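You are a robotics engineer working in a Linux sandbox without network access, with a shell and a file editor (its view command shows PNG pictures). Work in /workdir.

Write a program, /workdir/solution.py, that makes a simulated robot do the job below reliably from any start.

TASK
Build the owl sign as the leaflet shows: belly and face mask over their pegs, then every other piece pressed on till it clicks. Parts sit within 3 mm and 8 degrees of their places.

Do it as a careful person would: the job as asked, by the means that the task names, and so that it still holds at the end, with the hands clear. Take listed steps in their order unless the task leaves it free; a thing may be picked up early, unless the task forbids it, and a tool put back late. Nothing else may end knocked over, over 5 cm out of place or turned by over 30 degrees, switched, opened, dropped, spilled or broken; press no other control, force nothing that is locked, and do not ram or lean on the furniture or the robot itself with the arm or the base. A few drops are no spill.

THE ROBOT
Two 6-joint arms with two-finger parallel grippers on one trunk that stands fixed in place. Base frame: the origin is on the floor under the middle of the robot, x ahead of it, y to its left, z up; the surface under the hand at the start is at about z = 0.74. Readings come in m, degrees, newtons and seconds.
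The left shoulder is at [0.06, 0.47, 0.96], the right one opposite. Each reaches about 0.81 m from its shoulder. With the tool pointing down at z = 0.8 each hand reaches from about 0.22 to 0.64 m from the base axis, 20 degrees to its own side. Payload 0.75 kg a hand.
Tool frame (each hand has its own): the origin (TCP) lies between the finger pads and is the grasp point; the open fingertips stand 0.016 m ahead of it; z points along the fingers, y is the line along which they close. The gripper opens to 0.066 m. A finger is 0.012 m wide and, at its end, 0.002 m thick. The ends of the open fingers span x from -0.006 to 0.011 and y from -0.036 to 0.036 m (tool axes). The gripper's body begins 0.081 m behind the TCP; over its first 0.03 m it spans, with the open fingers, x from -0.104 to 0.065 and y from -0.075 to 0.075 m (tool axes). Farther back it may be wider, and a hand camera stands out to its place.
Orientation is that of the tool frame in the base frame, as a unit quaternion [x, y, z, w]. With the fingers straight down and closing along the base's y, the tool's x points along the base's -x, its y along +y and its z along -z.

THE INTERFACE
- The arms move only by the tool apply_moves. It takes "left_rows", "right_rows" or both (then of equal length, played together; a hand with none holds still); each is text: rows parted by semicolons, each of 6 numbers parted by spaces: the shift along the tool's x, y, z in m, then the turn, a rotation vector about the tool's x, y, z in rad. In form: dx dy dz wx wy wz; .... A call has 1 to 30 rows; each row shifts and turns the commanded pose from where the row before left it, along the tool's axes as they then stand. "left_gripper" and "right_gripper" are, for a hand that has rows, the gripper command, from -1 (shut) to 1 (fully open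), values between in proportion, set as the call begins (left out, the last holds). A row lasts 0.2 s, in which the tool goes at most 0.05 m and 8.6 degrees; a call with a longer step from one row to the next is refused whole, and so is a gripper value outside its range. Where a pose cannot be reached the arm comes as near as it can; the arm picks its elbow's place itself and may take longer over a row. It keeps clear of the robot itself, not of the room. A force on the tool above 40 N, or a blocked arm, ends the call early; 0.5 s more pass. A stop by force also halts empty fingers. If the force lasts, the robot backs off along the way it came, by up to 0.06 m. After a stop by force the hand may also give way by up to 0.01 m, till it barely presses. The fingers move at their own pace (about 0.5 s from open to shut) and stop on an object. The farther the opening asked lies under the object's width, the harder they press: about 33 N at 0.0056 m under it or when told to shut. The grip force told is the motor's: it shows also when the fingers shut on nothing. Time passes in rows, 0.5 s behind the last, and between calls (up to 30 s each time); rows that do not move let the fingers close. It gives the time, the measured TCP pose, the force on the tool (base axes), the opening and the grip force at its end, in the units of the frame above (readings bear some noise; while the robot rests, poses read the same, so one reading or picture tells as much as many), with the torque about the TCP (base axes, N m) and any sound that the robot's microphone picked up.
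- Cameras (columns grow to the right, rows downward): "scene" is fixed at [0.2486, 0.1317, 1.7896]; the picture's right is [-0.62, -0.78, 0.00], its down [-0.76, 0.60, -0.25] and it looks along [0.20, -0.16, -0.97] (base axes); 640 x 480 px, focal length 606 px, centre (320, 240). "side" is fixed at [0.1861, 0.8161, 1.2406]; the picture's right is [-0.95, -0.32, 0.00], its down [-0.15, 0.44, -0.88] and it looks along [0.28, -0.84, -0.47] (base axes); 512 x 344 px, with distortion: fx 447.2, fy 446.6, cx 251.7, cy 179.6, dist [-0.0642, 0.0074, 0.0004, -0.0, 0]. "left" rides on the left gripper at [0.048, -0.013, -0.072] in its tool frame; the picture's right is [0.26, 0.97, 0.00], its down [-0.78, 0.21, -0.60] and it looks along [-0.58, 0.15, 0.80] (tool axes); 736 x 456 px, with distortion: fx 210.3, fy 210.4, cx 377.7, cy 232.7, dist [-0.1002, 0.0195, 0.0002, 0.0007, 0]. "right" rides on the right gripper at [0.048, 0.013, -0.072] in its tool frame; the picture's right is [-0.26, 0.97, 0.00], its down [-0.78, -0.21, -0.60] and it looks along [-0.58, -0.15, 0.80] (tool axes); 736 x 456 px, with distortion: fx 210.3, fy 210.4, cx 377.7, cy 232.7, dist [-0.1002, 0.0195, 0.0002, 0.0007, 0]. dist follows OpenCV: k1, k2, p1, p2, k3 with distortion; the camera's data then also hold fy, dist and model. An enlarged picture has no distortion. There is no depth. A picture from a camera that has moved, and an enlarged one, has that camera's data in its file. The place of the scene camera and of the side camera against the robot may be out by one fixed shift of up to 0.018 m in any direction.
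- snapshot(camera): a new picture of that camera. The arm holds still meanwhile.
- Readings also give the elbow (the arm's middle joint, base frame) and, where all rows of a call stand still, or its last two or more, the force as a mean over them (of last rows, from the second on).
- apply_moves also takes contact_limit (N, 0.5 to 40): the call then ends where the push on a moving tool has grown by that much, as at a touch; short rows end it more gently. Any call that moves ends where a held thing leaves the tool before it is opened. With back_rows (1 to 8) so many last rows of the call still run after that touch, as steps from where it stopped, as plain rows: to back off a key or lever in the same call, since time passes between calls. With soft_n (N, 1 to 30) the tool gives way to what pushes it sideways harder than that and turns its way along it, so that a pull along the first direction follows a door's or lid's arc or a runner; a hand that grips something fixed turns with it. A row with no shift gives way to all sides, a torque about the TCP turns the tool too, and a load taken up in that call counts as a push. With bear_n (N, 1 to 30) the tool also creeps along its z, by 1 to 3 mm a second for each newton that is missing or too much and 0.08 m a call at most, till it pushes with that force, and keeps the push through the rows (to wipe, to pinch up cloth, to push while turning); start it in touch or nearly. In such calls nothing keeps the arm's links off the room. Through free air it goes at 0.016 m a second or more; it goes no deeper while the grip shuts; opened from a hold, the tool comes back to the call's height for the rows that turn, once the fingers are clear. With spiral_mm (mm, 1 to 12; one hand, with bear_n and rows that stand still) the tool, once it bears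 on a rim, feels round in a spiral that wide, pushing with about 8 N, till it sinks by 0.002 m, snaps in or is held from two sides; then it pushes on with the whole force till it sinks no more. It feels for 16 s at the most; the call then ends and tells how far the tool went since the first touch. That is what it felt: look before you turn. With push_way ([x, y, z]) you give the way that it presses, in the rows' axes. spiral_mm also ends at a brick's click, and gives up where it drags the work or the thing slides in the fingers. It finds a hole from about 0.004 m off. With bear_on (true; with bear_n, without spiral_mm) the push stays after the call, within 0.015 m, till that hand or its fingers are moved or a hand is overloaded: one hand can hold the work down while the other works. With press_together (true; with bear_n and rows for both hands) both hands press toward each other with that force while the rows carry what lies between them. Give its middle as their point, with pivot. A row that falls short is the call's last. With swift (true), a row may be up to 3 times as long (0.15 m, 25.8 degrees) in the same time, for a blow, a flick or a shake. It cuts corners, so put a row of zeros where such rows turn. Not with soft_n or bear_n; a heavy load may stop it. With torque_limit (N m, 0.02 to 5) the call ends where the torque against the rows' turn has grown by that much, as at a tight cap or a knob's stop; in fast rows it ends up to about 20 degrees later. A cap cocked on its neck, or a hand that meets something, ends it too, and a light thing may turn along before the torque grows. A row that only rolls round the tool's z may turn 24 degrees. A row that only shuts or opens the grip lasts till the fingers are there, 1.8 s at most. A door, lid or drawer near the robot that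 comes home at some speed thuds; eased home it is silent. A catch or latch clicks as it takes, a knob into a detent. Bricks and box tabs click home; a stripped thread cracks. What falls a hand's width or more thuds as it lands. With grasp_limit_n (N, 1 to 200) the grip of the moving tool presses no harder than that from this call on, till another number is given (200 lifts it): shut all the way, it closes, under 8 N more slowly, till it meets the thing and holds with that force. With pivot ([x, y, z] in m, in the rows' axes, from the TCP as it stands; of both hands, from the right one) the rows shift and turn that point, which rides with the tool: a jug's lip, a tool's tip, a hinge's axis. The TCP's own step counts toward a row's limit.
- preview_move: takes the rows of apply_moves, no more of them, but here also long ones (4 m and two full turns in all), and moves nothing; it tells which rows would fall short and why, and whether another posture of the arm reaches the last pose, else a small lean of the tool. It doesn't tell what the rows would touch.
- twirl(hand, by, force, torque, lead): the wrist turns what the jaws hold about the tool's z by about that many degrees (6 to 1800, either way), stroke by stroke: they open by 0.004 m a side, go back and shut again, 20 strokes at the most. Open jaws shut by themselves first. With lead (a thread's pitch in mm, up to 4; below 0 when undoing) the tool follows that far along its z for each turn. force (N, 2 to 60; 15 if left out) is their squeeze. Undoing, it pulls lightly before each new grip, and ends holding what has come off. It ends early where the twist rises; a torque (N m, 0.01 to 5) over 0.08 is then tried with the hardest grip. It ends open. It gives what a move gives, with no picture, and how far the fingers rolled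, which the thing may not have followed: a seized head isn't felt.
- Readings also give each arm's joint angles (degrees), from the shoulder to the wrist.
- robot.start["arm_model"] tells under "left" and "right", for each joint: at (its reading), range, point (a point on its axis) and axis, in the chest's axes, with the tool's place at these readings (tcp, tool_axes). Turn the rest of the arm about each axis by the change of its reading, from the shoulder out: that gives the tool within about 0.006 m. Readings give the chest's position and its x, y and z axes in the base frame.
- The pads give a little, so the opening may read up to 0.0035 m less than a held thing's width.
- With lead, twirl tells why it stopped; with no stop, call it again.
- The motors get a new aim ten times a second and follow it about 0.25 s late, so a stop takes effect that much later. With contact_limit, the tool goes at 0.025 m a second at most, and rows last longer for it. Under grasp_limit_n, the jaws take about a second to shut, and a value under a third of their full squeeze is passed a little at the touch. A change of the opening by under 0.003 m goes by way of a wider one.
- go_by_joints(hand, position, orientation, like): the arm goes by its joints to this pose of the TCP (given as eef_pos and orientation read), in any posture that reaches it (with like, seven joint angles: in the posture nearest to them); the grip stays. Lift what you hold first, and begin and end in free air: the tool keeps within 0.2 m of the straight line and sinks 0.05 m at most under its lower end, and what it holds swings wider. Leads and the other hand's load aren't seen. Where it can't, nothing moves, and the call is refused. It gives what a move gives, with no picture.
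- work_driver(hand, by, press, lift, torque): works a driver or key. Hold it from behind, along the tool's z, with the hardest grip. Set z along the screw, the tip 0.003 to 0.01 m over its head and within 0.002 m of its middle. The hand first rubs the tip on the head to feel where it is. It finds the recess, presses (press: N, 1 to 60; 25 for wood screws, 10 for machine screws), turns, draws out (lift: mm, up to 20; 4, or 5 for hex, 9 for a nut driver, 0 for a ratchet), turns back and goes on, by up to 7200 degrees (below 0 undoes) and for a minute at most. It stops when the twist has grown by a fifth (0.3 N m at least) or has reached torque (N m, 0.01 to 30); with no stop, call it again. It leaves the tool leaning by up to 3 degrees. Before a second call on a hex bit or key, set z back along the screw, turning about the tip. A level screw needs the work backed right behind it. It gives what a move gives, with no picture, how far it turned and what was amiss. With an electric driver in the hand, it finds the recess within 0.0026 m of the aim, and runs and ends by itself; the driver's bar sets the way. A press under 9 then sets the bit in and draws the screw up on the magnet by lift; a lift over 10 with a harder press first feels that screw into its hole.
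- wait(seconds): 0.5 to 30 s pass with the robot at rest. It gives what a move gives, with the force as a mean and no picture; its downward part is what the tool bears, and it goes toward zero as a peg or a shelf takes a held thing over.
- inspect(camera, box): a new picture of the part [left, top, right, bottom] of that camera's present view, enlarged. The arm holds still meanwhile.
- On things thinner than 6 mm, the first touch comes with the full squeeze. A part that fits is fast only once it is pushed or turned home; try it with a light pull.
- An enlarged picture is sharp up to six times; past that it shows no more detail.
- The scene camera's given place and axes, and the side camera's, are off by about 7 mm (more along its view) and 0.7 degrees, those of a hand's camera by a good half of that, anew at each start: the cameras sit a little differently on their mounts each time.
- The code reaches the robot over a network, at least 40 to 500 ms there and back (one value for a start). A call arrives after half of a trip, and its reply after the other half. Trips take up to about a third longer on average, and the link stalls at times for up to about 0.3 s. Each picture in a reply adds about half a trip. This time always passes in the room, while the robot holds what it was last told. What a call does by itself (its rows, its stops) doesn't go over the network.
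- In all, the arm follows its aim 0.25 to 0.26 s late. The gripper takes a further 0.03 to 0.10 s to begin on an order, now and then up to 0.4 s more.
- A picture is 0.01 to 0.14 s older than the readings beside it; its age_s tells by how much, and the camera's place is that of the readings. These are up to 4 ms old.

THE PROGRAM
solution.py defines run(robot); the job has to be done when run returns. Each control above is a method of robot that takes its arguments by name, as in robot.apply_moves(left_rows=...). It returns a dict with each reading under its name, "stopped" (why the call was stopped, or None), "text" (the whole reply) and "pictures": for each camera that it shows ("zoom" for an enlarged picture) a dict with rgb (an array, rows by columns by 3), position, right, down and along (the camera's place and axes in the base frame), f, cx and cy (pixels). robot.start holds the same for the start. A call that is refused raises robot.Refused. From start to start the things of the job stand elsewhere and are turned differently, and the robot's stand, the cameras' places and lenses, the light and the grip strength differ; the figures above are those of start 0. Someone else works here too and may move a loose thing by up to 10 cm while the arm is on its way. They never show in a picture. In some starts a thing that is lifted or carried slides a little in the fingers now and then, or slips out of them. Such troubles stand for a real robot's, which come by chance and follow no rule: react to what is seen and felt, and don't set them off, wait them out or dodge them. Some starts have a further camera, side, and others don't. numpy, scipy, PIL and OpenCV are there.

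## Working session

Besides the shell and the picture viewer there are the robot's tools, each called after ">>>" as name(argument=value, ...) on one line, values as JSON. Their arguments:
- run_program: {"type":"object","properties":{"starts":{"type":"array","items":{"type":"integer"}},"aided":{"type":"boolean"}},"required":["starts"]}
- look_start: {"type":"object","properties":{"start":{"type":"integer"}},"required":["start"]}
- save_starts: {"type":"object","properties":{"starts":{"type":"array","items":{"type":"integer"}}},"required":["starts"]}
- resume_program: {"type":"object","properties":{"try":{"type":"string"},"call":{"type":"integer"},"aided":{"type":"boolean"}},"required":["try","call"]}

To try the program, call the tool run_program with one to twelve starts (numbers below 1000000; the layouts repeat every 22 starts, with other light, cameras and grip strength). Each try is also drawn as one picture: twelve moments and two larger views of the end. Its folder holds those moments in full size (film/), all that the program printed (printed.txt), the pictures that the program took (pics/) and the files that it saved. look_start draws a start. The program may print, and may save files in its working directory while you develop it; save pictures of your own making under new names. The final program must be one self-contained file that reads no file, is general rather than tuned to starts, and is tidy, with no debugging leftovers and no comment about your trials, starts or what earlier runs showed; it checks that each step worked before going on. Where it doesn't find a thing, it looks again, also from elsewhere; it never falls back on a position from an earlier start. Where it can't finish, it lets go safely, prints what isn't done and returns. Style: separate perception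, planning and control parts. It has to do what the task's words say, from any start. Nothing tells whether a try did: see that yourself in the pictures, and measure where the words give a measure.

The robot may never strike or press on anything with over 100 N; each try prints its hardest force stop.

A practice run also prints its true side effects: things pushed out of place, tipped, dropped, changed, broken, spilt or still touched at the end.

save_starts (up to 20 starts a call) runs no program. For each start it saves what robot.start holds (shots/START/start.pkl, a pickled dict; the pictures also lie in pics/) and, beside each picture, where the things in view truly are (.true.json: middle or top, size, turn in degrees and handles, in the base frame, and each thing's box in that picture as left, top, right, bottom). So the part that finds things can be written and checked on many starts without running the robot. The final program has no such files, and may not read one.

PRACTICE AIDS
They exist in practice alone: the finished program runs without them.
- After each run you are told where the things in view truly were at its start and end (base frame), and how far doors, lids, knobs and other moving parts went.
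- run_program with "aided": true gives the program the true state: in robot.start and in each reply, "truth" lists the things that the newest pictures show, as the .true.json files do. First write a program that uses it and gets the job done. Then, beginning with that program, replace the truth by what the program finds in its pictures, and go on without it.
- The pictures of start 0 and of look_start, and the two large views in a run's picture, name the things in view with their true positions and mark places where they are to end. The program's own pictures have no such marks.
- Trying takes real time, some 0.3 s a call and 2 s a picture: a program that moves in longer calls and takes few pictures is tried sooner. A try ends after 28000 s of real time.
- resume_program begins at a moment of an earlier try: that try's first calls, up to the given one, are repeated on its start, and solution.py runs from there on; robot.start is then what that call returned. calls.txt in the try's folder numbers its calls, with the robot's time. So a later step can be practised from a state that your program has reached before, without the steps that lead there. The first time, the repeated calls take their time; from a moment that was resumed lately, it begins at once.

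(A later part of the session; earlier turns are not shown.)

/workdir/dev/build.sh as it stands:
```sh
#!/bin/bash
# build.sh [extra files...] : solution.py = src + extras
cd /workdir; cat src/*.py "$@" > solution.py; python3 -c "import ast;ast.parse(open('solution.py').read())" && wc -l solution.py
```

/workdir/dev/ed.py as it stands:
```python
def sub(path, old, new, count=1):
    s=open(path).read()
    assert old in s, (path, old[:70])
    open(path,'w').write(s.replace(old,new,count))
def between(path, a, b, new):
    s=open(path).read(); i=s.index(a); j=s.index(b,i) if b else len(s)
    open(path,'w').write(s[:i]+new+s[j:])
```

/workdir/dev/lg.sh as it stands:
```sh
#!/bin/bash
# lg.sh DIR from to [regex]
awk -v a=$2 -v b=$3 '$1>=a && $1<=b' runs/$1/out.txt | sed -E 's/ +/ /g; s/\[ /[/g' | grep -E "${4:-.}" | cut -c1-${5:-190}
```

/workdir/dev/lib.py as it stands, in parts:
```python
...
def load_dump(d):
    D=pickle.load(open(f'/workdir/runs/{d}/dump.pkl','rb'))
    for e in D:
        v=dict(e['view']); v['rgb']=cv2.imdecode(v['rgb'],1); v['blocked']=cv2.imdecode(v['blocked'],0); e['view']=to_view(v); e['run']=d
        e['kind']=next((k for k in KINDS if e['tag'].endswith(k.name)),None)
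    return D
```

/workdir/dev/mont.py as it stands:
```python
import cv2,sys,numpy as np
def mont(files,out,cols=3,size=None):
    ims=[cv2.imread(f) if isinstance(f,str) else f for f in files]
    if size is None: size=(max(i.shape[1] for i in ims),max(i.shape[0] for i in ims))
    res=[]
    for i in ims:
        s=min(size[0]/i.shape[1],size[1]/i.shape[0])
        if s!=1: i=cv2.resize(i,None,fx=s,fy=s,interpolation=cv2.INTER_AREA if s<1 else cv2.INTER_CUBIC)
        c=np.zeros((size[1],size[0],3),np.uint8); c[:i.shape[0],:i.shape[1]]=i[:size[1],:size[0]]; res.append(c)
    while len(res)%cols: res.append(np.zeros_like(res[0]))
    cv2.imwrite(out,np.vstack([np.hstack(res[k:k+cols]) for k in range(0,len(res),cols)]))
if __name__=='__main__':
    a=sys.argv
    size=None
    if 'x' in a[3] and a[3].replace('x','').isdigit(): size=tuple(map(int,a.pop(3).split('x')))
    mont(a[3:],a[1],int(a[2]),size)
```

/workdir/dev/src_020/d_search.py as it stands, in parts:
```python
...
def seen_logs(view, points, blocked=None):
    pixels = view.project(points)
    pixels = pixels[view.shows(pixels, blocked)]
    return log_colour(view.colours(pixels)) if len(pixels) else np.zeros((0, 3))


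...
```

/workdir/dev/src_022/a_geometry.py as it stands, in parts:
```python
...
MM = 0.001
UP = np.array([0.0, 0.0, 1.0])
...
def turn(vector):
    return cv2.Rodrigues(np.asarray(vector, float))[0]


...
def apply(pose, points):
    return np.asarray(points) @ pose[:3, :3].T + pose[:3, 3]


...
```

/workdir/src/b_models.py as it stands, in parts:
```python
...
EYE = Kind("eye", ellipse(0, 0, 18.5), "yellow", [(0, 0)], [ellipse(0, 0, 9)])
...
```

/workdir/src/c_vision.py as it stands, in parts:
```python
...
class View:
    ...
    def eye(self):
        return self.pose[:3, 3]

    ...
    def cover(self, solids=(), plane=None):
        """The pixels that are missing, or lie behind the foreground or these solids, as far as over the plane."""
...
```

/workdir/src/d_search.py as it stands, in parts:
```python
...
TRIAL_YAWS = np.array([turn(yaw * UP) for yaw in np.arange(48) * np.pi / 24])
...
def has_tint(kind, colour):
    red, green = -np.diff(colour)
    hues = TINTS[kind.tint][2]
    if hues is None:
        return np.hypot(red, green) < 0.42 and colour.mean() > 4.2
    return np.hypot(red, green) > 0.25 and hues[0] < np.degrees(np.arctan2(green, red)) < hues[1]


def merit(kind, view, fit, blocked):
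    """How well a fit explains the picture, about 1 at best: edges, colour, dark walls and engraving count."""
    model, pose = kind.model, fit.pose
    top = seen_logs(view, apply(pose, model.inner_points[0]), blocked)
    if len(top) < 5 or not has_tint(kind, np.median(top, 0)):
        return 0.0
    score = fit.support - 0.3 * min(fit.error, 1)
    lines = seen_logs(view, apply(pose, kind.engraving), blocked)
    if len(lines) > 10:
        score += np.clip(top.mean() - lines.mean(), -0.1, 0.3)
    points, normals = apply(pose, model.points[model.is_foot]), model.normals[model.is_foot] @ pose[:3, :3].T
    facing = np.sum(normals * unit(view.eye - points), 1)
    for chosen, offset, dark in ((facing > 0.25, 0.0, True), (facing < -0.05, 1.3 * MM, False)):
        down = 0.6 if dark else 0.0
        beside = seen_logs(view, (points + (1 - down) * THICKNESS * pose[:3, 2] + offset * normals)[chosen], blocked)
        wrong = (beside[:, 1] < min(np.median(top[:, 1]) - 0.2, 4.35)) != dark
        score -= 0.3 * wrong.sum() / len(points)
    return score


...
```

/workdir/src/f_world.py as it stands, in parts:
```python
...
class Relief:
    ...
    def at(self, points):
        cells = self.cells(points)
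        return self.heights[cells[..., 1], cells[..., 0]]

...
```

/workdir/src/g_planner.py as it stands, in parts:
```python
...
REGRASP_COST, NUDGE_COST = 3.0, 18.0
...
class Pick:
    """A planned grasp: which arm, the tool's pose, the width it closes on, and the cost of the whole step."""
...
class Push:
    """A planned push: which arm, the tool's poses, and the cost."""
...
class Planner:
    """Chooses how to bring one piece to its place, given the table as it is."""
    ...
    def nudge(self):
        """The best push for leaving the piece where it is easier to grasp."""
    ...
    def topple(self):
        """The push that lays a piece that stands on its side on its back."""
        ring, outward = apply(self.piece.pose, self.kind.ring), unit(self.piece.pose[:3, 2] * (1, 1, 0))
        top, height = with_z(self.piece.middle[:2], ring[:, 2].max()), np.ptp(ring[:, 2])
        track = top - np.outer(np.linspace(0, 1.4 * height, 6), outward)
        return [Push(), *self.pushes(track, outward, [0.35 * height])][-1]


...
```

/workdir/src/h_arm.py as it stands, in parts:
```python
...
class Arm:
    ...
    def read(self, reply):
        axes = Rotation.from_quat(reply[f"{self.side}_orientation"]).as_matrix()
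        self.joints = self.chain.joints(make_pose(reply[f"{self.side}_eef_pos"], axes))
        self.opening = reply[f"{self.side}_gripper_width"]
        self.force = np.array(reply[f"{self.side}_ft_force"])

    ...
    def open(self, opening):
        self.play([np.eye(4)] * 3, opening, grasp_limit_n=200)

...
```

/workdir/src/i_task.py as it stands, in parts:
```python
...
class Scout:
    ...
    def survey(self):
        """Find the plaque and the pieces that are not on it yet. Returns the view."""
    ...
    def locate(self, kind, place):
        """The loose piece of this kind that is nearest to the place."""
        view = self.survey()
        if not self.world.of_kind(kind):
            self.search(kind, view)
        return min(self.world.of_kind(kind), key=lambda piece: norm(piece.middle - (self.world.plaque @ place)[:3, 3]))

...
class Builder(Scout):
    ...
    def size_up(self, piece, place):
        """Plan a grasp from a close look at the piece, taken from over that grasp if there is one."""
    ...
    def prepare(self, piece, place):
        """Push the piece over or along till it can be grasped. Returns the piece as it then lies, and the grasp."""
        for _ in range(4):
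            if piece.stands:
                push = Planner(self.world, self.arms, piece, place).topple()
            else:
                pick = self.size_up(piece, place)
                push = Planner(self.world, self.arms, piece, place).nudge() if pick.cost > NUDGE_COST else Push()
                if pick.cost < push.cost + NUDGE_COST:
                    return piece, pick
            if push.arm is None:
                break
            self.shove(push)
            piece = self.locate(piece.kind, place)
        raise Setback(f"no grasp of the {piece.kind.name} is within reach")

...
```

```bash
cd /workdir; cat > /tmp/e.py <<'E'
exec(open('dev/ed.py').read())
sub('src/d_search.py','''def merit(kind, view, fit, blocked):''','''def socket_darkness(kind, view, pose, blocked):
    """How much darker the face is over its sockets than round them. On an eye, the pupil's rim is looked at."""
    circle = turn(np.outer(np.arange(16) * np.pi / 8, UP))[:, :, 0]
    inner, outer = (seen_logs(view, apply(pose, np.vstack(kind.sockets[:, None] * (1, 1, 0) + radius * circle)), blocked)
                    for radius in np.array((6.5, 13) if kind is EYE else (1.8, 5.8)) * MM)
    return np.median(outer.mean(1)) - np.median(inner.mean(1)) if min(len(inner), len(outer)) > 7 else np.nan


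def merit(kind, view, fit, blocked):''')
E
python3 /tmp/e.py; sed -n 20,60p src/a_geometry.py; cat > dev/t23.py <<'E'
exec(open('/workdir/dev/lib.py').read())
import collections
R=collections.defaultdict(list)
for d in sorted(sum([glob.glob(f'runs/{r}_start*') for r in sys.argv[1:]],[])):
    for e in load_dump(d[5:]):
        if e['tag'].startswith(('piece','find')) and e['kind'].clicks and np.abs(e['pose']-np.eye(4)).max()>0:
            v=e['view']; R[e['kind'].name].append((socket_darkness(e['kind'],v,e['pose'],v.cover(e['solids'],e['pose'])),d[5:],e['n']))
for k,r in R.items():
    a=np.array([x[0] for x in r]); r=sorted(x for x in r if x[0]==x[0]); print(k,len(a),np.isnan(a).sum(),np.nanpercentile(a,[0,5,50,95,100]),[(round(x[0],2),*x[1:]) for x in (r[:3] if k=='eye' else r[-8 if k=='beak' else -3:])])
E
python3 dev/t23.py 022 023 024
```

```text
def turn(vector):
    return cv2.Rodrigues(np.asarray(vector, float))[0]


def turn_vector(matrix):
    return Rotation.from_matrix(matrix).as_rotvec()


def make_pose(position=(0, 0, 0), axes=np.eye(3)):
    pose = np.zeros(np.shape(axes)[:-2] + (4, 4))
    pose[..., :3, :3], pose[..., :3, 3], pose[..., 3, 3] = axes, position, 1
    return pose


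def flat_pose(x, y, z, yaw=0.0):
    return make_pose((x, y, z), turn(yaw * UP))


def inverse(pose):
    return np.linalg.inv(pose)


def apply(pose, points):
    return np.asarray(points) @ pose[:3, :3].T + pose[:3, 3]


def apply_each(poses, points):
    """The points as carried by each of the poses."""
    return points @ np.swapaxes(poses[..., :3, :3], -1, -2) + poses[..., None, :3, 3]


def shifted(poses, shift):
    poses = np.array(poses)
    poses[..., :3, 3] += shift
    return poses


def nudged(pose, step):
    """The pose shifted by step[:3] and turned about its own origin by step[3:]."""
    return make_pose(pose[:3, 3] + step[:3], turn(step[3:]) @ pose[:3, :3])
Traceback (most recent call last):
  File "/workdir/dev/t23.py", line 7, in <module>
    v=e['view']; R[e['kind'].name].append((socket_darkness(e['kind'],v,e['pose'],v.cover(e['solids'],e['pose'])),d[5:],e['n']))
                                           ~~~~~~~~~~~~~~~^^^^^^^^^^^^^^^^^^^^^^^^^^^^^^^^^^^^^^^^^^^^^^^^^^^^^^
  File "/workdir/src/d_search.py", line 145, in socket_darkness
    circle = turn(np.outer(np.arange(16) * np.pi / 8, UP))[:, :, 0]
             ~~~~^^^^^^^^^^^^^^^^^^^^^^^^^^^^^^^^^^^^^^^^^
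  File "/workdir/src/a_geometry.py", line 21, in turn
    return cv2.Rodrigues(np.asarray(vector, float))[0]
           ~~~~~~~~~~~~~^^^^^^^^^^^^^^^^^^^^^^^^^^^
cv2.error: OpenCV(4.12.0) /io/opencv/modules/calib3d/src/calibration_base.cpp:131: error: (-2:Unspecified error) in function 'void cv::Rodrigues(cv::InputArray, cv::OutputArray, cv::OutputArray)'
> Input matrix must be 1x3 or 3x1 for a rotation vector, or 3x3 for a rotation matrix:
>     '((srcSz == Size(3, 1) || srcSz == Size(1, 3)) && srccn == 1) || (srcSz == Size(1, 1) && srccn == 3) || (srcSz == Size(3, 3) && srccn == 1)'
> where
>     'srcSz' is [3 x 16]
```

```bash
cd /workdir; sed -i 's|    circle = turn(np.outer(np.arange(16) \* np.pi / 8, UP))\[:, :, 0\]|    circle = TRIAL_YAWS[::3, :, 0]|' src/d_search.py; python3 dev/t23.py 022 023 024
```

```text
left wing 18 0 [-0.01 -0.    0.04  0.09  0.1 ] [(np.float32(0.08), '022_start440', 145), (np.float32(0.09), '022_start460', 171), (np.float32(0.1), '022_start446', 242)]
right wing 15 0 [-0.02 -0.01  0.01  0.22  0.3 ] [(np.float32(0.11), '022_start457', 175), (np.float32(0.19), '022_start444', 211), (np.float32(0.3), '022_start461', 183)]
beak 30 0 [-0.06 -0.02  0.    0.82  0.86] [(np.float32(0.03), '022_start446', 323), (np.float32(0.06), '022_start450', 250), (np.float32(0.53), '024_start27', 72), (np.float32(0.54), '024_start27', 86), (np.float32(0.56), '024_start27', 100), (np.float32(0.8), '024_start27', 102), (np.float32(0.83), '024_start27', 88), (np.float32(0.86), '024_start27', 74)]
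eye 25 0 [0.48 0.52 0.63 0.8  0.8 ] [(np.float32(0.48), '022_start461', 285), (np.float32(0.52), '022_start444', 288), (np.float32(0.54), '022_start454', 263)]
moon 31 0 [-0.04 -0.03 -0.    0.01  0.02] [(np.float32(0.01), '022_start450', 382), (np.float32(0.02), '022_start446', 480), (np.float32(0.02), '022_start455', 481)]
branch 73 0 [-0.66 -0.63 -0.01  0.25  0.41] [(np.float32(0.3), '022_start443', 446), (np.float32(0.39), '022_start455', 649), (np.float32(0.41), '022_start455', 650)]
```

```bash
cd /workdir; python3 dev/mont.py view/m.png 3 520x400 runs/022_start455/o0649_piece.jpg runs/022_start461/o0183_piece.jpg runs/023_start5/o0080_find.jpg runs/023_start5/o0084_find.jpg runs/023_start5/o0086_find.jpg runs/022_start461/o0285_piece.jpg
```

```text
(no output)
```

View /workdir/view/m.png

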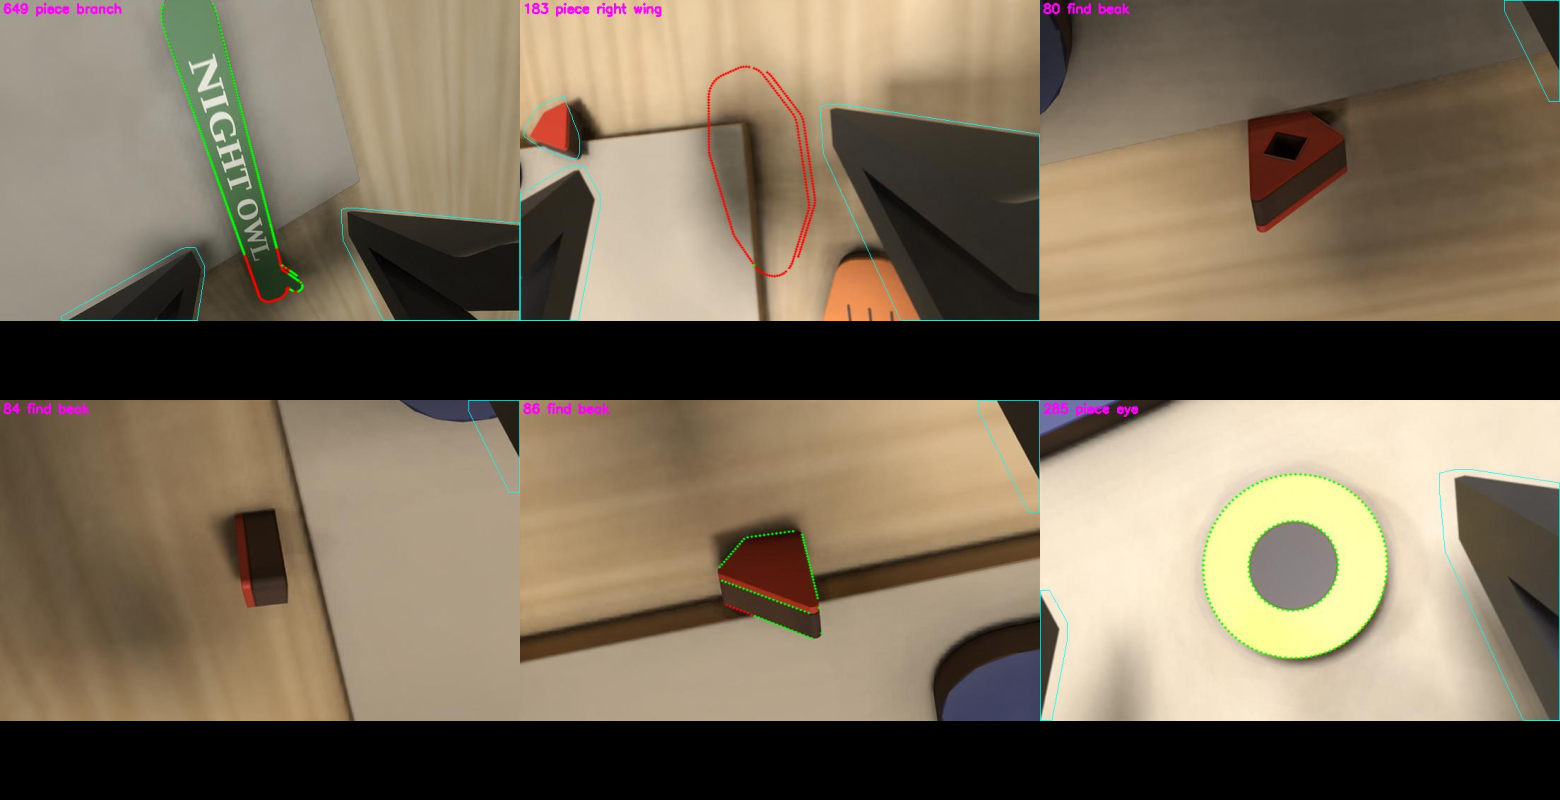

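```bash
cd /workdir; python3 - <<'E'
exec(open('dev/ed.py').read())
sub('src/d_search.py','''    return np.median(outer.mean(1)) - np.median(inner.mean(1)) if min(len(inner), len(outer)) > 7 else np.nan''','''    return np.percentile(outer.mean(1), 25) - np.percentile(inner.mean(1), 70) if min(len(inner), len(outer)) > 7 else np.nan''')
E
python3 dev/t23.py 022 023 024
```

```text
left wing 18 0 [-0.6  -0.52 -0.36 -0.09 -0.04] [(np.float32(-0.1), '022_start446', 222), (np.float32(-0.1), '022_start446', 269), (np.float32(-0.04), '022_start449', 173)]
right wing 15 0 [-0.63 -0.59 -0.23 -0.08 -0.02] [(np.float32(-0.13), '022_start460', 206), (np.float32(-0.11), '022_start461', 184), (np.float32(-0.02), '022_start450', 215)]
beak 30 0 [-0.17 -0.15 -0.04  0.65  0.65] [(np.float32(-0.02), '022_start457', 211), (np.float32(-0.01), '022_start450', 250), (np.float32(0.44), '024_start27', 86), (np.float32(0.45), '024_start27', 72), (np.float32(0.46), '024_start27', 100), (np.float32(0.65), '024_start27', 102), (np.float32(0.65), '024_start27', 88), (np.float32(0.65), '024_start27', 74)]
eye 25 0 [0.23 0.35 0.51 0.69 0.7 ] [(np.float32(0.23), '022_start441', 306), (np.float32(0.34), '022_start457', 293), (np.float32(0.4), '022_start444', 288)]
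moon 31 0 [-0.14 -0.1  -0.04 -0.01 -0.  ] [(np.float32(-0.01), '022_start446', 480), (np.float32(-0.01), '022_start444', 376), (np.float32(-0.0), '022_start461', 388)]
branch 73 0 [-1.43 -1.1  -0.7  -0.21 -0.08] [(np.float32(-0.11), '024_start40', 124), (np.float32(-0.09), '024_start40', 126), (np.float32(-0.08), '024_start40', 98)]
```

```bash
cd /workdir; python3 dev/t11.py > /tmp/t11_old.txt; python3 - <<'E'
exec(open('dev/ed.py').read())
between('src/d_search.py','def socket_darkness','def merit(','''def shows_back(kind, view, pose, blocked):
    """Whether the face in view is the piece's back, which has dark sockets and no pupil."""
    centres, circle = kind.sockets[:, None] * (1, 1, 0), TRIAL_YAWS[::3, :, 0]
    inner, outer = (seen_logs(view, apply(pose, np.vstack(centres + radius * MM * circle)), blocked).mean(1)
                    for radius in ((6.5, 13) if kind is EYE else (1.8, 5.8)))
    if not kind.clicks or min(len(inner), len(outer)) < 8:
        return False
    return (np.percentile(outer, 25) - np.percentile(inner, 70) > 0.15) != (kind is EYE)


''')
sub('src/d_search.py','''    if len(top) < 5 or not has_tint(kind, np.median(top, 0)):''','''    if len(top) < 5 or not has_tint(kind, np.median(top, 0)) or shows_back(kind, view, pose, blocked):''')
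sub('src/i_task.py','''        """The loose piece of this kind that is nearest to the place."""
        view = self.survey()
''','''        """The loose piece of this kind that is nearest to the place. One on its side has to be seen from close by."""
        view = self.survey()
        self.world.loose = [piece for piece in self.world.loose if piece.kind is not kind or not piece.stands]
''')
sub('src/i_task.py','''            if piece.stands:
                push = Planner(self.world, self.arms, piece, place).topple()
            else:
                pick = self.size_up(piece, place)
                push = Planner(self.world, self.arms, piece, place).nudge() if pick.cost > NUDGE_COST else Push()
                if pick.cost < push.cost + NUDGE_COST:
                    return piece, pick
''','''            pick = Pick() if piece.stands else self.size_up(piece, place)
            planner = Planner(self.world, self.arms, piece, place)
            push = planner.topple() if piece.stands else planner.nudge() if pick.cost > NUDGE_COST else Push()
            if pick.cost < push.cost + NUDGE_COST:
                return piece, pick
''')
E
python3 dev/t11.py > /tmp/t11_new.txt; diff /tmp/t11_old.txt /tmp/t11_new.txt | head; cut -c1-220 /tmp/t11_new.txt; dev/lg.sh 024_start18 45 130 'pick|nudge|shove|survey pl|plaque over|load|close' 200
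```

```text
221    8 right  1.20; left w 1.16; belly 1.14; moon 0.97; eye 0.97; face m 0.92; branch 0.83; beak 0.83; 
222    8 belly 1.24; left w 1.12; right  1.03; beak 0.97; eye 0.96; moon 0.95; face m 0.95; branch 0.86; 
223    8 belly 1.26; right  1.20; left w 1.14; moon 0.97; face m 0.96; eye 0.96; beak 0.95; branch 0.89; 
224    8 left w 1.17; belly 1.14; right  1.10; moon 0.98; eye 0.96; face m 0.94; beak 0.94; branch 0.47 **[-1.  2.  6.] yaw-4 tilt34/23 ; 
225    7 belly 1.26; left w 1.21 **[-3.  2. -6.] yaw2 tilt20/0 ; face m 0.97; eye 0.97; right  0.95 **[-3. -3. -9.] yaw-16 tilt22/9 ; moon 0.92; branch 0.52 **[ 3.  3. 13.] yaw4 tilt47/0 ; 
226    8 belly 1.27; left w 1.24; right  1.23; eye 0.97; beak 0.97; face m 0.96; moon 0.93; branch 0.79; 
228    8 belly 1.25; left w 1.19; right  1.16 **[ 2.  1. -1.] yaw0 tilt15/0 ; eye 0.97; moon 0.96; face m 0.94; beak 0.90; branch 0.86; 
229    8 belly 1.27; right  1.25; left w 1.18; beak 0.98; moon 0.98; eye 0.97; face m 0.96; branch 0.92; 
233    8 belly 1.28; right  1.23 **[  7.  -5. -19.] yaw5 tilt28/0 ; left w 1.19; eye 0.97; face m 0.97; beak 0.96; moon 0.93; branch 0.93; 
237    8 belly 1.23; right  1.18; left w 1.14; moon 0.97; eye 0.97; face m 0.95; branch 0.90; beak 0.84; 
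238    8 belly 1.27; left w 1.22 **[-1.  4.  2.] yaw-1 tilt12/0 ; right  1.02 **[-3.  6.  4.] yaw-4 tilt14/0 ; eye 0.97; moon 0.97; face m 0.96; beak 0.95; branch 0.89; 
239    8 belly 1.26; left w 1.22; right  1.15; moon 0.97; eye 0.97; face m 0.93; branch 0.90; beak 0.84; 
 47 110.6 plaque overview<survey<run sup 0.93 n 842 e 0.18 moved [-0. 0. 0. 0. 0. -0.] 0.2s
 47 110.6 survey plaque [528.8 25.5 759. ] -89.8 belly [418.4 340.5 759.5] t1; left wing [342.2 -25.5 752.9] t7; right wing [288. -180.8 756.4] t13; moon [612.8 350.2 759.2] t1; eye [357.7 -336.1 750.
 47 110.6 pick belly cost 3.0 left q [-9. 42. 89. -19. 74. -29.] tip [-0.3 2.2 -4. ] lean -29 w 52.3 0.1s
 47 110.6 pick face mask cost 5.9 left q [-36. 48. 78. 37. 41. 102.] tip [-26.7 0.1 -5.5] lean -31 w 54.0 0.4s
 47 110.6 pick left wing cost 4.0 right q [57. 53. 64. 2. 61. -11.] tip [0.7 6.4 -7.6] lean 0 w 33.8 0.8s
 47 110.6 pick right wing cost 5.8 right q [50. 27. 114. 2. 36. 44.] tip [-0.7 4.7 -6.7] lean -3 w 33.8 0.4s
 47 110.6 pick beak cost 5.3 right q [25. 55. 60. 11. 55. 132.] tip [-1.3 4.8 -6.6] lean -15 w 21.2 0.7s
 47 110.6 pick eye cost 5.4 right q [24. 25. 121. 0. 36. 10.] tip [-0.4 0.1 -7.6] lean -5 w 37.0 0.8s
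 47 110.6 pick eye cost 2.7 right q [10. 38. 107. 24. 63. 25.] tip [-1.2 2.1 -5.1] lean -36 w 37.0 0.3s
 47 110.6 pick moon cost 9.0 left q [-12. 53. 62. -1. 55. -4.] tip [5. -2.6 -7.1] lean 10 w 28.8 0.7s
 47 110.6 pick branch cost inf 0.4s
 51 110.6 plaque overview<survey<locate sup 0.93 n 841 e 0.18 moved [-0. -0. 0. 0. 0. -0.] 0.3s
 51 110.6 survey plaque [528.8 25.5 759. ] -89.8 belly [418.4 340.5 759.5] t1; left wing [342.2 -25.5 752.6] t7; right wing [288. -180.8 756.4] t13; moon [612.8 350.2 759.2] t1; eye [357.7 -336.1 750.
 51 110.6 pick branch cost inf 0.4s
 54 147.3 pick branch cost 25.5 right q [18. 66. 44. 19. 35. 130.] tip [14.4 2.8 -3. ] lean -36 w 49.3 0.4s
 56 151.5 pick branch cost 31.4 right q [16. 66. 50. 38. 28. -69.] tip [16.9 4.5 -2.5] lean 45 w 52.3 0.8s
 60 163.5 pick branch cost inf 0.3s
 60 163.5 nudge branch 13.0 right [744.3 -241.3 750.2] [709.5 -244.6 750.2] lean 45
 61 184.1 mv r travel<shove<prepare p [735.7 -243.1 792.1] err [0.3 0.6 -1.5 0.1 0. -0. ] F [-5.3 -2.1 2.7] w 0.0
 62 185.6 mv r approach<shove<prepare p [736.1 -242.9 783.5] err [0.7 0.8 1. 0.1 -0.1 0.1] F [-3.2 -1.4 1.8] w 0.0
 63 186.9 cr r approach<shove err [1.4 0.8 5.8 0.2 -0.6 0. ] F [-1.1 0.1 1.5] w 0.0
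 64 188.0 cr r approach<shove err [-0. 1.1 2.6 0.3 -0. 0.3] F [-3.4 -1.7 1.4] w 0.0
 65 189.3 cr r lower<shove err [-1.4 0.8 8.5 0.1 0.5 0.3] F [-5.2 -1.5 1.2] w 0.0
 66 190.7 cr r lower<shove err [-0.8 -1.8 2.7 -0. 0.6 0.1] F [-5.5 -1.9 2.6] w 0.0
 67 191.8 cr r lower<shove err [2. -2. 2.2 0.1 -0.3 -0.1] F [-1.9 -0.1 1.3] w 0.0
 68 193.2 cr r lower<shove err [0.5 0.1 0.6 0.2 -0.1 -0. ] F [-3.6 -0.5 1.6] w 0.0
 68 193.2 lower shove left 0.6
 69 197.7 mv r shove<prepare<go p [702.6 -251.3 762.8] err [1.9 -4.3 -0.8 -0.6 0. -0.3] F [4.6 2.5 -1.7] w 0.0
 71 201.1 mv r rise<shove<prepare p [700.2 -250.9 787.8] err [-1.6 0.1 -4.7 -0.2 0.5 -0.2] F [4.7 2.6 -2.5] w 0.0
 76 206.5 plaque overview<survey<locate sup 0.93 n 842 e 0.18 moved [-0. 0. 0. 0. 0. 0.] 0.2s
 76 206.5 survey plaque [528.8 25.5 759. ] -89.8 belly [418.4 340.5 759.5] t1; left wing [342.2 -25.5 752.5] t7; right wing [287.9 -180.8 756.5] t13; moon [612.8 350.2 759.2] t1; eye [357.7 -336. 750.
 76 206.5 pick branch cost 30.9 right q [24. 66. 46. 25. 28. -39.] tip [-56.7 7.3 0.1] lean 42 w 44.1 0.5s
 80 225.6 pick branch cost 16.4 right q [14. 67. 43. 30. 49. 113.] tip [28.6 1.9 -2. ] lean -36 w 29.8 0.6s
 83 238.2 pick branch cost inf 0.4s
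 83 238.2 nudge branch 27.6 right [686.5 -120. 748.9] [685.3 -185. 748.9] lean 45
 85 252.2 mv r travel<shove<prepare p [677.7 -126. 791.8] err [-0.8 -1.4 -0.5 -0.2 0.3 0.2] F [-3.4 -2.1 1.1] w 0.0
 86 253.7 mv r approach<shove<prepare p [678.6 -124.5 781. ] err [0. 0.1 -0.3 -0.1 0.1 -0. ] F [-4.5 -4. 1.9] w 0.0
 87 255.0 cr r approach<shove err [1.6 1. 6.1 0.2 -0.2 0. ] F [-2. -1.8 1.9] w 0.0
 88 256.3 cr r approach<shove err [1.2 0.6 3.3 0.2 -0.2 -0.1] F [-3. -1.9 1.6] w 0.0
 89 257.6 cr r lower<shove err [0.5 0.1 10.8 -0. -0.2 0. ] F [-1.9 -1. 0.6] w 0.0
 90 258.9 cr r lower<shove err [-1.1 -0.6 2.8 -0.3 0.4 0.1] F [-2.3 -1.8 1.4] w 0.0
 91 260.0 cr r lower<shove err [-1.3 -0.4 -0.4 -0.5 0.4 0. ] F [-5.4 -2.8 2.3] w 0.0
 91 260.0 lower shove left -0.4
 93 268.1 mv r shove<prepare<go p [675.9 -185.8 761. ] err [-1.4 3.7 -1.3 0.1 0.1 0.3] F [3.4 2.7 -2.2] w 0.0
 95 271.4 mv r rise<shove<prepare p [674.6 -187.9 785.7] err [-1.6 -0.5 -4.5 -0.4 0.7 0.5] F [4.2 1.6 -2.2] w 0.0
 100 276.8 plaque overview<survey<locate sup 0.93 n 843 e 0.18 moved [-0. -0. -0. 0. 0. -0.] 0.3s
 100 276.8 survey plaque [528.8 25.5 759. ] -89.8 belly [418.4 340.5 759.4] t1; left wing [342.2 -25.5 752.7] t7; right wing [288. -180.8 756.5] t13; moon [612.8 350.1 759.2] t1; eye [357.7 -336.1 750
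 100 276.8 pick branch cost 16.5 right q [18. 67. 42. 20. 43. -42.] tip [-1.3 2.3 -4.4] lean 33 w 36.4 0.5s
 103 295.4 pick branch cost 14.2 right q [15. 67. 42. 27. 46. -62.] tip [13.1 1.8 -2.4] lean 35 w 29.8 0.3s
 106 300.4 pick branch cost 16.1 right q [16. 64. 48. 23. 39. -48.] tip [13.7 2.3 -3.3] lean 35 w 37.5 0.5s
 118 323.4 close r moved [5.4 -13.4 -3.2 -1.3 -1.2 0.8] F [3.3 -1.1 1.5] w 21.8
 120 325.7 load branch sup 0.95 n 148 e 0.24 moved [19.7 -13.7 3.6 6.8 -6.3 -34.1] tilt 9.2 tip [19.6 -0. -5.7] 3.6s
```

```bash
cd /workdir; dev/build.sh dev/debug.py
```

```text
2195 solution.py
```

>>> run_program(starts=[660,662,665,667,668,671,672,673,676,678,679,669], aided=true)

```text
start 660: the program ran to its end; ended at 906 s after 424 calls; force stops 0; side effects: none; picture: runs/025_start660/film.png
truly, at the start (base frame, m): owl plaque middle [0.371, 0.017, 0.764], turned -93.0 degrees; owl belly middle [0.545, 0.197, 0.754], turned 134.0 degrees; owl face mask middle [0.401, 0.286, 0.754], turned 154.0 degrees; owl branch middle [0.543, -0.17, 0.754], turned -11.0 degrees; owl right wing middle [0.3, -0.156, 0.745], turned 35.0 degrees; owl left wing middle [0.643, 0.329, 0.745], turned 171.0 degrees; owl beak middle [0.507, -0.317, 0.754], turned -47.0 degrees; owl eye middle [0.381, -0.287, 0.754], turned 115.0 degrees; owl eye middle [0.52, -0.246, 0.754], turned 80.0 degrees; owl moon middle [0.521, 0.33, 0.754], turned 85.0 degrees; beige work board middle [0.487, 0.016, 0.744], turned -87.0 degrees
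truly, at the end (base frame, m): owl plaque middle [0.371, 0.025, 0.764], turned -93.0 degrees; owl belly middle [0.335, 0.027, 0.767], turned -94.0 degrees; owl face mask middle [0.41, 0.023, 0.767], turned -93.0 degrees; owl branch middle [0.287, 0.03, 0.767], turned -93.0 degrees; owl right wing middle [0.342, -0.01, 0.777], turned -93.0 degrees; owl left wing middle [0.346, 0.063, 0.777], turned -93.0 degrees; owl beak middle [0.392, 0.024, 0.777], turned -93.0 degrees; owl eye middle [0.415, -0.006, 0.777], turned -33.0 degrees; owl eye middle [0.418, 0.051, 0.777], turned -126.0 degrees; owl moon middle [0.444, -0.065, 0.764], turned -95.0 degrees
The owl sign is built.

start 662: the program ran to its end; ended at 968 s after 501 calls; force stops 0; side effects: none; picture: runs/025_start662/film.png
truly, at the start (base frame, m): owl plaque middle [0.488, 0.025, 0.764], turned -90.0 degrees; owl belly middle [0.382, 0.293, 0.754], turned 98.0 degrees; owl face mask middle [0.619, 0.264, 0.754], turned 174.0 degrees; owl branch middle [0.628, -0.256, 0.754], turned 46.0 degrees; owl right wing middle [0.29, -0.015, 0.745], turned -58.0 degrees; owl left wing middle [0.487, 0.259, 0.754], turned 130.0 degrees; owl beak middle [0.392, -0.209, 0.754], turned 171.0 degrees; owl eye middle [0.312, -0.273, 0.745], turned 177.0 degrees; owl eye middle [0.457, -0.137, 0.754], turned 61.0 degrees; owl moon middle [0.345, 0.19, 0.75], turned 118.0 degrees; beige work board middle [0.493, 0.025, 0.744], turned -90.0 degrees
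truly, at the end (base frame, m): owl plaque middle [0.489, 0.027, 0.764], turned -90.0 degrees; owl belly middle [0.453, 0.027, 0.767], turned -90.0 degrees; owl face mask middle [0.529, 0.027, 0.767], turned -89.0 degrees; owl branch middle [0.405, 0.026, 0.767], turned -90.0 degrees; owl right wing middle [0.462, -0.01, 0.777], turned -89.0 degrees; owl left wing middle [0.462, 0.063, 0.777], turned -90.0 degrees; owl beak middle [0.511, 0.027, 0.777], turned -88.0 degrees; owl eye middle [0.535, -0.002, 0.777], turned -34.0 degrees; owl eye middle [0.535, 0.056, 0.777], turned 136.0 degrees; owl moon middle [0.568, -0.058, 0.764], turned -92.0 degrees
Setback: the belly is not where it was.
The owl sign is built.

start 665: the program ran to its end; ended at 1144 s after 544 calls; force stops 0; side effects: none; picture: runs/025_start665/film.png
truly, at the start (base frame, m): owl plaque middle [0.476, 0.08, 0.764], turned -89.0 degrees; owl belly middle [0.311, 0.336, 0.745], turned -31.0 degrees; owl face mask middle [0.695, 0.338, 0.745], turned 110.0 degrees; owl branch middle [0.517, -0.143, 0.754], turned -177.0 degrees; owl right wing middle [0.327, -0.179, 0.751], turned -109.0 degrees; owl left wing middle [0.552, 0.264, 0.754], turned 13.0 degrees; owl beak middle [0.335, -0.061, 0.753], turned 84.0 degrees; owl eye middle [0.523, -0.073, 0.754], turned 105.0 degrees; owl eye middle [0.523, -0.25, 0.754], turned -19.0 degrees; owl moon middle [0.419, 0.24, 0.754], turned 180.0 degrees; beige work board middle [0.481, 0.08, 0.744], turned -89.0 degrees
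truly, at the end (base frame, m): owl plaque middle [0.476, 0.08, 0.764], turned -90.0 degrees; owl belly middle [0.44, 0.08, 0.767], turned -90.0 degrees; owl face mask middle [0.516, 0.08, 0.767], turned -90.0 degrees; owl branch middle [0.392, 0.08, 0.767], turned -90.0 degrees; owl right wing middle [0.449, 0.044, 0.777], turned -90.0 degrees; owl left wing middle [0.449, 0.116, 0.777], turned -90.0 degrees; owl beak middle [0.498, 0.08, 0.777], turned -90.0 degrees; owl eye middle [0.522, 0.109, 0.777], turned 9.0 degrees; owl eye middle [0.522, 0.051, 0.777], turned -71.0 degrees; owl moon middle [0.554, -0.006, 0.764], turned -92.0 degrees
Setback: the beak is not where it was.
The owl sign is built.

start 667: the program ran to its end; ended at 819 s after 406 calls; force stops 0; side effects: none; picture: runs/025_start667/film.png
truly, at the start (base frame, m): owl plaque middle [0.521, 0.009, 0.764], turned -5.0 degrees; owl belly middle [0.299, 0.039, 0.745], turned 119.0 degrees; owl face mask middle [0.625, 0.323, 0.754], turned -22.0 degrees; owl branch middle [0.495, -0.306, 0.754], turned 84.0 degrees; owl right wing middle [0.282, -0.107, 0.745], turned -166.0 degrees; owl left wing middle [0.441, 0.215, 0.754], turned 11.0 degrees; owl beak middle [0.432, -0.368, 0.745], turned -160.0 degrees; owl eye middle [0.554, -0.191, 0.754], turned 76.0 degrees; owl eye middle [0.366, -0.32, 0.754], turned 167.0 degrees; owl moon middle [0.519, 0.316, 0.754], turned 35.0 degrees; beige work board middle [0.496, 0.01, 0.744], turned -90.0 degrees
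truly, at the end (base frame, m): owl plaque middle [0.522, 0.008, 0.764], turned -5.0 degrees; owl belly middle [0.519, -0.028, 0.767], turned -5.0 degrees; owl face mask middle [0.526, 0.047, 0.767], turned -5.0 degrees; owl branch middle [0.515, -0.076, 0.767], turned -5.0 degrees; owl right wing middle [0.556, -0.022, 0.777], turned -5.0 degrees; owl left wing middle [0.484, -0.016, 0.777], turned -5.0 degrees; owl beak middle [0.524, 0.029, 0.777], turned -5.0 degrees; owl eye middle [0.497, 0.056, 0.777], turned 123.0 degrees; owl eye middle [0.555, 0.051, 0.777], turned 102.0 degrees; owl moon middle [0.614, 0.078, 0.764], turned -8.0 degrees
The owl sign is built.

start 668: the program ran to its end; ended at 855 s after 411 calls; force stops 0; side effects: none; picture: runs/025_start668/film.png
truly, at the start (base frame, m): owl plaque middle [0.488, 0.025, 0.764], turned -90.0 degrees; owl belly middle [0.352, 0.198, 0.752], turned 4.0 degrees; owl face mask middle [0.633, 0.368, 0.753], turned 80.0 degrees; owl branch middle [0.566, -0.264, 0.754], turned 81.0 degrees; owl right wing middle [0.312, -0.162, 0.745], turned -16.0 degrees; owl left wing middle [0.435, 0.192, 0.754], turned -4.0 degrees; owl beak middle [0.667, 0.118, 0.745], turned 55.0 degrees; owl eye middle [0.382, -0.371, 0.745], turned -88.0 degrees; owl eye middle [0.496, -0.255, 0.754], turned -175.0 degrees; owl moon middle [0.545, 0.402, 0.745], turned 126.0 degrees; beige work board middle [0.493, 0.025, 0.744], turned -90.0 degrees
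truly, at the end (base frame, m): owl plaque middle [0.487, 0.026, 0.764], turned -90.0 degrees; owl belly middle [0.451, 0.026, 0.767], turned -90.0 degrees; owl face mask middle [0.527, 0.026, 0.767], turned -90.0 degrees; owl branch middle [0.404, 0.026, 0.767], turned -90.0 degrees; owl right wing middle [0.46, -0.01, 0.777], turned -90.0 degrees; owl left wing middle [0.46, 0.062, 0.777], turned -91.0 degrees; owl beak middle [0.509, 0.026, 0.777], turned -90.0 degrees; owl eye middle [0.533, -0.004, 0.777], turned 144.0 degrees; owl eye middle [0.533, 0.054, 0.777], turned -66.0 degrees; owl moon middle [0.565, -0.06, 0.764], turned -93.0 degrees
The owl sign is built.

start 671: the program ran to its end; ended at 805 s after 466 calls; force stops 0; side effects: none; picture: runs/025_start671/film.png
truly, at the start (base frame, m): owl plaque middle [0.497, 0.032, 0.764], turned -89.0 degrees; owl belly middle [0.507, 0.186, 0.754], turned -95.0 degrees; owl face mask middle [0.617, 0.227, 0.754], turned 80.0 degrees; owl branch middle [0.476, -0.125, 0.754], turned 0.0 degrees; owl right wing middle [0.45, -0.264, 0.754], turned 69.0 degrees; owl left wing middle [0.634, 0.372, 0.754], turned -82.0 degrees; owl beak middle [0.379, -0.204, 0.754], turned -22.0 degrees; owl eye middle [0.552, -0.366, 0.745], turned 30.0 degrees; owl eye middle [0.322, -0.265, 0.745], turned 96.0 degrees; owl moon middle [0.482, 0.288, 0.754], turned -149.0 degrees; beige work board middle [0.502, 0.032, 0.744], turned -89.0 degrees
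truly, at the end (base frame, m): owl plaque middle [0.498, 0.033, 0.764], turned -89.0 degrees; owl belly middle [0.463, 0.032, 0.767], turned -89.0 degrees; owl face mask middle [0.538, 0.034, 0.767], turned -89.0 degrees; owl branch middle [0.415, 0.032, 0.767], turned -89.0 degrees; owl right wing middle [0.472, -0.004, 0.777], turned -89.0 degrees; owl left wing middle [0.471, 0.068, 0.777], turned -90.0 degrees; owl beak middle [0.52, 0.033, 0.777], turned -89.0 degrees; owl eye middle [0.545, 0.004, 0.777], turned -15.0 degrees; owl eye middle [0.544, 0.062, 0.777], turned 174.0 degrees; owl moon middle [0.578, -0.052, 0.764], turned -92.0 degrees
The owl sign is built.

start 672: the program ran to its end; ended at 872 s after 482 calls; force stops 0; side effects: none; picture: runs/025_start672/film.png
truly, at the start (base frame, m): owl plaque middle [0.488, -0.025, 0.764], turned -90.0 degrees; owl belly middle [0.514, 0.331, 0.751], turned 166.0 degrees; owl face mask middle [0.649, 0.181, 0.751], turned -111.0 degrees; owl branch middle [0.281, -0.148, 0.745], turned -82.0 degrees; owl right wing middle [0.607, -0.268, 0.754], turned 94.0 degrees; owl left wing middle [0.531, 0.197, 0.754], turned -105.0 degrees; owl beak middle [0.538, -0.237, 0.754], turned 28.0 degrees; owl eye middle [0.672, -0.12, 0.745], turned 97.0 degrees; owl eye middle [0.589, -0.352, 0.754], turned 52.0 degrees; owl moon middle [0.402, 0.172, 0.754], turned -13.0 degrees; beige work board middle [0.493, -0.025, 0.744], turned -90.0 degrees
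truly, at the end (base frame, m): owl plaque middle [0.49, -0.023, 0.764], turned -90.0 degrees; owl belly middle [0.454, -0.023, 0.767], turned -90.0 degrees; owl face mask middle [0.529, -0.023, 0.767], turned -90.0 degrees; owl branch middle [0.406, -0.023, 0.767], turned -90.0 degrees; owl right wing middle [0.463, -0.059, 0.777], turned -90.0 degrees; owl left wing middle [0.463, 0.013, 0.777], turned -91.0 degrees; owl beak middle [0.512, -0.023, 0.777], turned -91.0 degrees; owl eye middle [0.536, 0.006, 0.777], turned 118.0 degrees; owl eye middle [0.536, -0.052, 0.777], turned 133.0 degrees; owl moon middle [0.568, -0.109, 0.764], turned -92.0 degrees
Setback: the left arm did not get through: stopped in row 4 (left hand): the held thing left the tool; the commanded pose is now the measured one.
The owl sign is built.

start 673: the program ran to its end; ended at 841 s after 464 calls; force stops 0; side effects: none; picture: runs/025_start673/film.png
truly, at the start (base frame, m): owl plaque middle [0.515, 0.024, 0.764], turned -179.0 degrees; owl belly middle [0.343, 0.172, 0.751], turned 89.0 degrees; owl face mask middle [0.575, 0.228, 0.754], turned 93.0 degrees; owl branch middle [0.618, -0.283, 0.754], turned -174.0 degrees; owl right wing middle [0.453, -0.214, 0.754], turned -91.0 degrees; owl left wing middle [0.52, 0.38, 0.751], turned -35.0 degrees; owl beak middle [0.288, -0.114, 0.745], turned -173.0 degrees; owl eye middle [0.314, 0.009, 0.745], turned 1.0 degrees; owl eye middle [0.54, -0.191, 0.754], turned -163.0 degrees; owl moon middle [0.629, 0.369, 0.753], turned 3.0 degrees; beige work board middle [0.493, 0.025, 0.744], turned -90.0 degrees
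truly, at the end (base frame, m): owl plaque middle [0.518, 0.021, 0.764], turned -179.0 degrees; owl belly middle [0.517, 0.057, 0.767], turned -180.0 degrees; owl face mask middle [0.518, -0.018, 0.767], turned -179.0 degrees; owl branch middle [0.517, 0.105, 0.767], turned -179.0 degrees; owl right wing middle [0.481, 0.048, 0.777], turned -179.0 degrees; owl left wing middle [0.553, 0.049, 0.777], turned -179.0 degrees; owl beak middle [0.518, 0.0, 0.777], turned -179.0 degrees; owl eye middle [0.489, -0.025, 0.777], turned -58.0 degrees; owl eye middle [0.547, -0.025, 0.777], turned 99.0 degrees; owl moon middle [0.433, -0.058, 0.764], turned 178.0 degrees
The owl sign is built.

start 676: the program ran to its end; ended at 1148 s after 559 calls; force stops 0; side effects: none; picture: runs/025_start676/film.png
truly, at the start (base frame, m): owl plaque middle [0.488, 0.025, 0.764], turned -90.0 degrees; owl belly middle [0.456, 0.19, 0.754], turned -157.0 degrees; owl face mask middle [0.341, 0.182, 0.752], turned -179.0 degrees; owl branch middle [0.565, -0.269, 0.754], turned 153.0 degrees; owl right wing middle [0.291, 0.032, 0.745], turned -132.0 degrees; owl left wing middle [0.439, 0.36, 0.754], turned -27.0 degrees; owl beak middle [0.563, -0.153, 0.754], turned 149.0 degrees; owl eye middle [0.272, -0.093, 0.745], turned 34.0 degrees; owl eye middle [0.364, -0.271, 0.754], turned -3.0 degrees; owl moon middle [0.665, 0.148, 0.745], turned 10.0 degrees; beige work board middle [0.493, 0.025, 0.744], turned -90.0 degrees
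truly, at the end (base frame, m): owl plaque middle [0.487, 0.027, 0.764], turned -90.0 degrees; owl belly middle [0.451, 0.028, 0.767], turned -90.0 degrees; owl face mask middle [0.527, 0.027, 0.767], turned -91.0 degrees; owl branch middle [0.404, 0.028, 0.767], turned -91.0 degrees; owl right wing middle [0.46, -0.009, 0.777], turned -90.0 degrees; owl left wing middle [0.461, 0.064, 0.777], turned -91.0 degrees; owl beak middle [0.509, 0.027, 0.777], turned -90.0 degrees; owl eye middle [0.533, 0.056, 0.777], turned 72.0 degrees; owl eye middle [0.533, -0.002, 0.777], turned -168.0 degrees; owl moon middle [0.565, -0.059, 0.764], turned -93.0 degrees
Setback: the face mask is not where it was.
Setback: the left arm did not get through: stopped in row 8 (left hand): the held thing left the tool; the commanded pose is now the measured one.
The owl sign is built.

start 678: the program ran to its end; ended at 1187 s after 544 calls; force stops 0; side effects: none; picture: runs/025_start678/film.png
truly, at the start (base frame, m): owl plaque middle [0.538, 0.025, 0.764], turned -90.0 degrees; owl belly middle [0.429, 0.341, 0.754], turned 111.0 degrees; owl face mask middle [0.598, 0.192, 0.754], turned 1.0 degrees; owl branch middle [0.725, -0.206, 0.745], turned -82.0 degrees; owl right wing middle [0.296, -0.182, 0.745], turned -95.0 degrees; owl left wing middle [0.351, -0.027, 0.745], turned -26.0 degrees; owl beak middle [0.585, -0.196, 0.754], turned 0.0 degrees; owl eye middle [0.527, -0.207, 0.754], turned -148.0 degrees; owl eye middle [0.366, -0.337, 0.745], turned 158.0 degrees; owl moon middle [0.622, 0.346, 0.754], turned 99.0 degrees; beige work board middle [0.543, 0.025, 0.744], turned -90.0 degrees
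truly, at the end (base frame, m): owl plaque middle [0.539, 0.025, 0.764], turned -91.0 degrees; owl belly middle [0.503, 0.025, 0.767], turned -91.0 degrees; owl face mask middle [0.579, 0.024, 0.767], turned -91.0 degrees; owl branch middle [0.456, 0.026, 0.767], turned -91.0 degrees; owl right wing middle [0.512, -0.011, 0.777], turned -90.0 degrees; owl left wing middle [0.513, 0.061, 0.777], turned -91.0 degrees; owl beak middle [0.561, 0.024, 0.777], turned -91.0 degrees; owl eye middle [0.586, 0.053, 0.777], turned -119.0 degrees; owl eye middle [0.585, -0.005, 0.777], turned 24.0 degrees; owl moon middle [0.617, -0.062, 0.764], turned -93.0 degrees
The owl sign is built.

start 679: the program ran to its end; ended at 2264 s after 1128 calls; force stops 0; side effects: none; picture: runs/025_start679/film.png
truly, at the start (base frame, m): owl plaque middle [0.538, -0.025, 0.764], turned -90.0 degrees; owl belly middle [0.348, 0.171, 0.745], turned 0.0 degrees; owl face mask middle [0.682, 0.205, 0.753], turned -130.0 degrees; owl branch middle [0.613, -0.353, 0.754], turned -93.0 degrees; owl right wing middle [0.274, -0.146, 0.745], turned 159.0 degrees; owl left wing middle [0.507, 0.289, 0.754], turned 142.0 degrees; owl beak middle [0.465, -0.368, 0.752], turned 113.0 degrees; owl eye middle [0.722, -0.29, 0.745], turned -135.0 degrees; owl eye middle [0.373, -0.169, 0.745], turned 69.0 degrees; owl moon middle [0.595, 0.311, 0.754], turned -91.0 degrees; beige work board middle [0.543, -0.025, 0.744], turned -90.0 degrees
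truly, at the end (base frame, m): owl plaque middle [0.537, -0.024, 0.764], turned -90.0 degrees; owl belly middle [0.502, -0.024, 0.767], turned -90.0 degrees; owl face mask middle [0.577, -0.024, 0.767], turned -90.0 degrees; owl branch middle [0.454, -0.024, 0.767], turned -90.0 degrees; owl right wing middle [0.51, -0.06, 0.777], turned -89.0 degrees; owl left wing middle [0.51, 0.012, 0.777], turned -90.0 degrees; owl beak middle [0.559, -0.024, 0.777], turned -88.0 degrees; owl eye middle [0.584, -0.053, 0.777], turned -75.0 degrees; owl eye middle [0.583, 0.005, 0.777], turned 166.0 degrees; owl moon middle [0.616, -0.11, 0.764], turned -93.0 degrees
Setback: no way of holding the face mask reaches its place.
Setback: no way of holding the face mask reaches its place.
Setback: no way of holding the face mask reaches its place.
Setback: no way of holding the face mask reaches its place.
Setback: no way of holding the face mask reaches its place.
Setback: the left arm did not get through: stopped in row 3 (left hand): the held thing left the tool; the commanded pose is now the measured one.
Setback: the face mask is not in the hand.
Setback: the views of the beak disagree.
Setback: the views of the beak disagree.
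The owl sign is built.

start 669: the program ran to its end; ended at 395 s after 210 calls; force stops 0; side effects: none; picture: runs/025_start669/film.png
truly, at the start (base frame, m): owl plaque middle [0.432, -0.11, 0.764], turned 62.0 degrees; owl belly middle [0.46, 0.097, 0.754], turned 74.0 degrees; owl face mask middle [0.452, 0.261, 0.754], turned -1.0 degrees; owl branch middle [0.618, -0.323, 0.754], turned 0.0 degrees; owl right wing middle [0.459, -0.419, 0.753], turned -178.0 degrees; owl left wing middle [0.645, 0.056, 0.751], turned -118.0 degrees; owl beak middle [0.615, -0.241, 0.754], turned 60.0 degrees; owl eye middle [0.372, -0.296, 0.754], turned -17.0 degrees; owl eye middle [0.63, -0.134, 0.752], turned -103.0 degrees; owl moon middle [0.403, 0.189, 0.754], turned 78.0 degrees; beige work board middle [0.492, -0.072, 0.744], turned -92.0 degrees
truly, at the end (base frame, m): owl plaque middle [0.432, -0.112, 0.764], turned 62.0 degrees; owl belly middle [0.464, -0.129, 0.767], turned 62.0 degrees; owl face mask middle [0.398, -0.093, 0.767], turned 62.0 degrees; owl branch middle [0.618, -0.323, 0.754], turned 0.0 degrees; owl right wing middle [0.459, -0.419, 0.753], turned -178.0 degrees; owl left wing middle [0.667, 0.035, 0.745], turned -146.0 degrees; owl beak middle [0.615, -0.241, 0.754], turned 60.0 degrees; owl eye middle [0.372, -0.296, 0.754], turned -17.0 degrees; owl eye middle [0.63, -0.134, 0.752], turned -103.0 degrees; owl moon middle [0.403, 0.189, 0.754], turned 78.0 degrees
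Setback: the left wing is not in the hand.
Setback: no arm reaches there.
Setback: no arm reaches there.
Setback: no arm reaches there.
Setback: no arm reaches there.
Setback: no arm reaches there.
Setback: no arm reaches there.
Setback: no arm reaches there.
Not done: left wing, right wing, beak, eye, eye, moon, branch.
```

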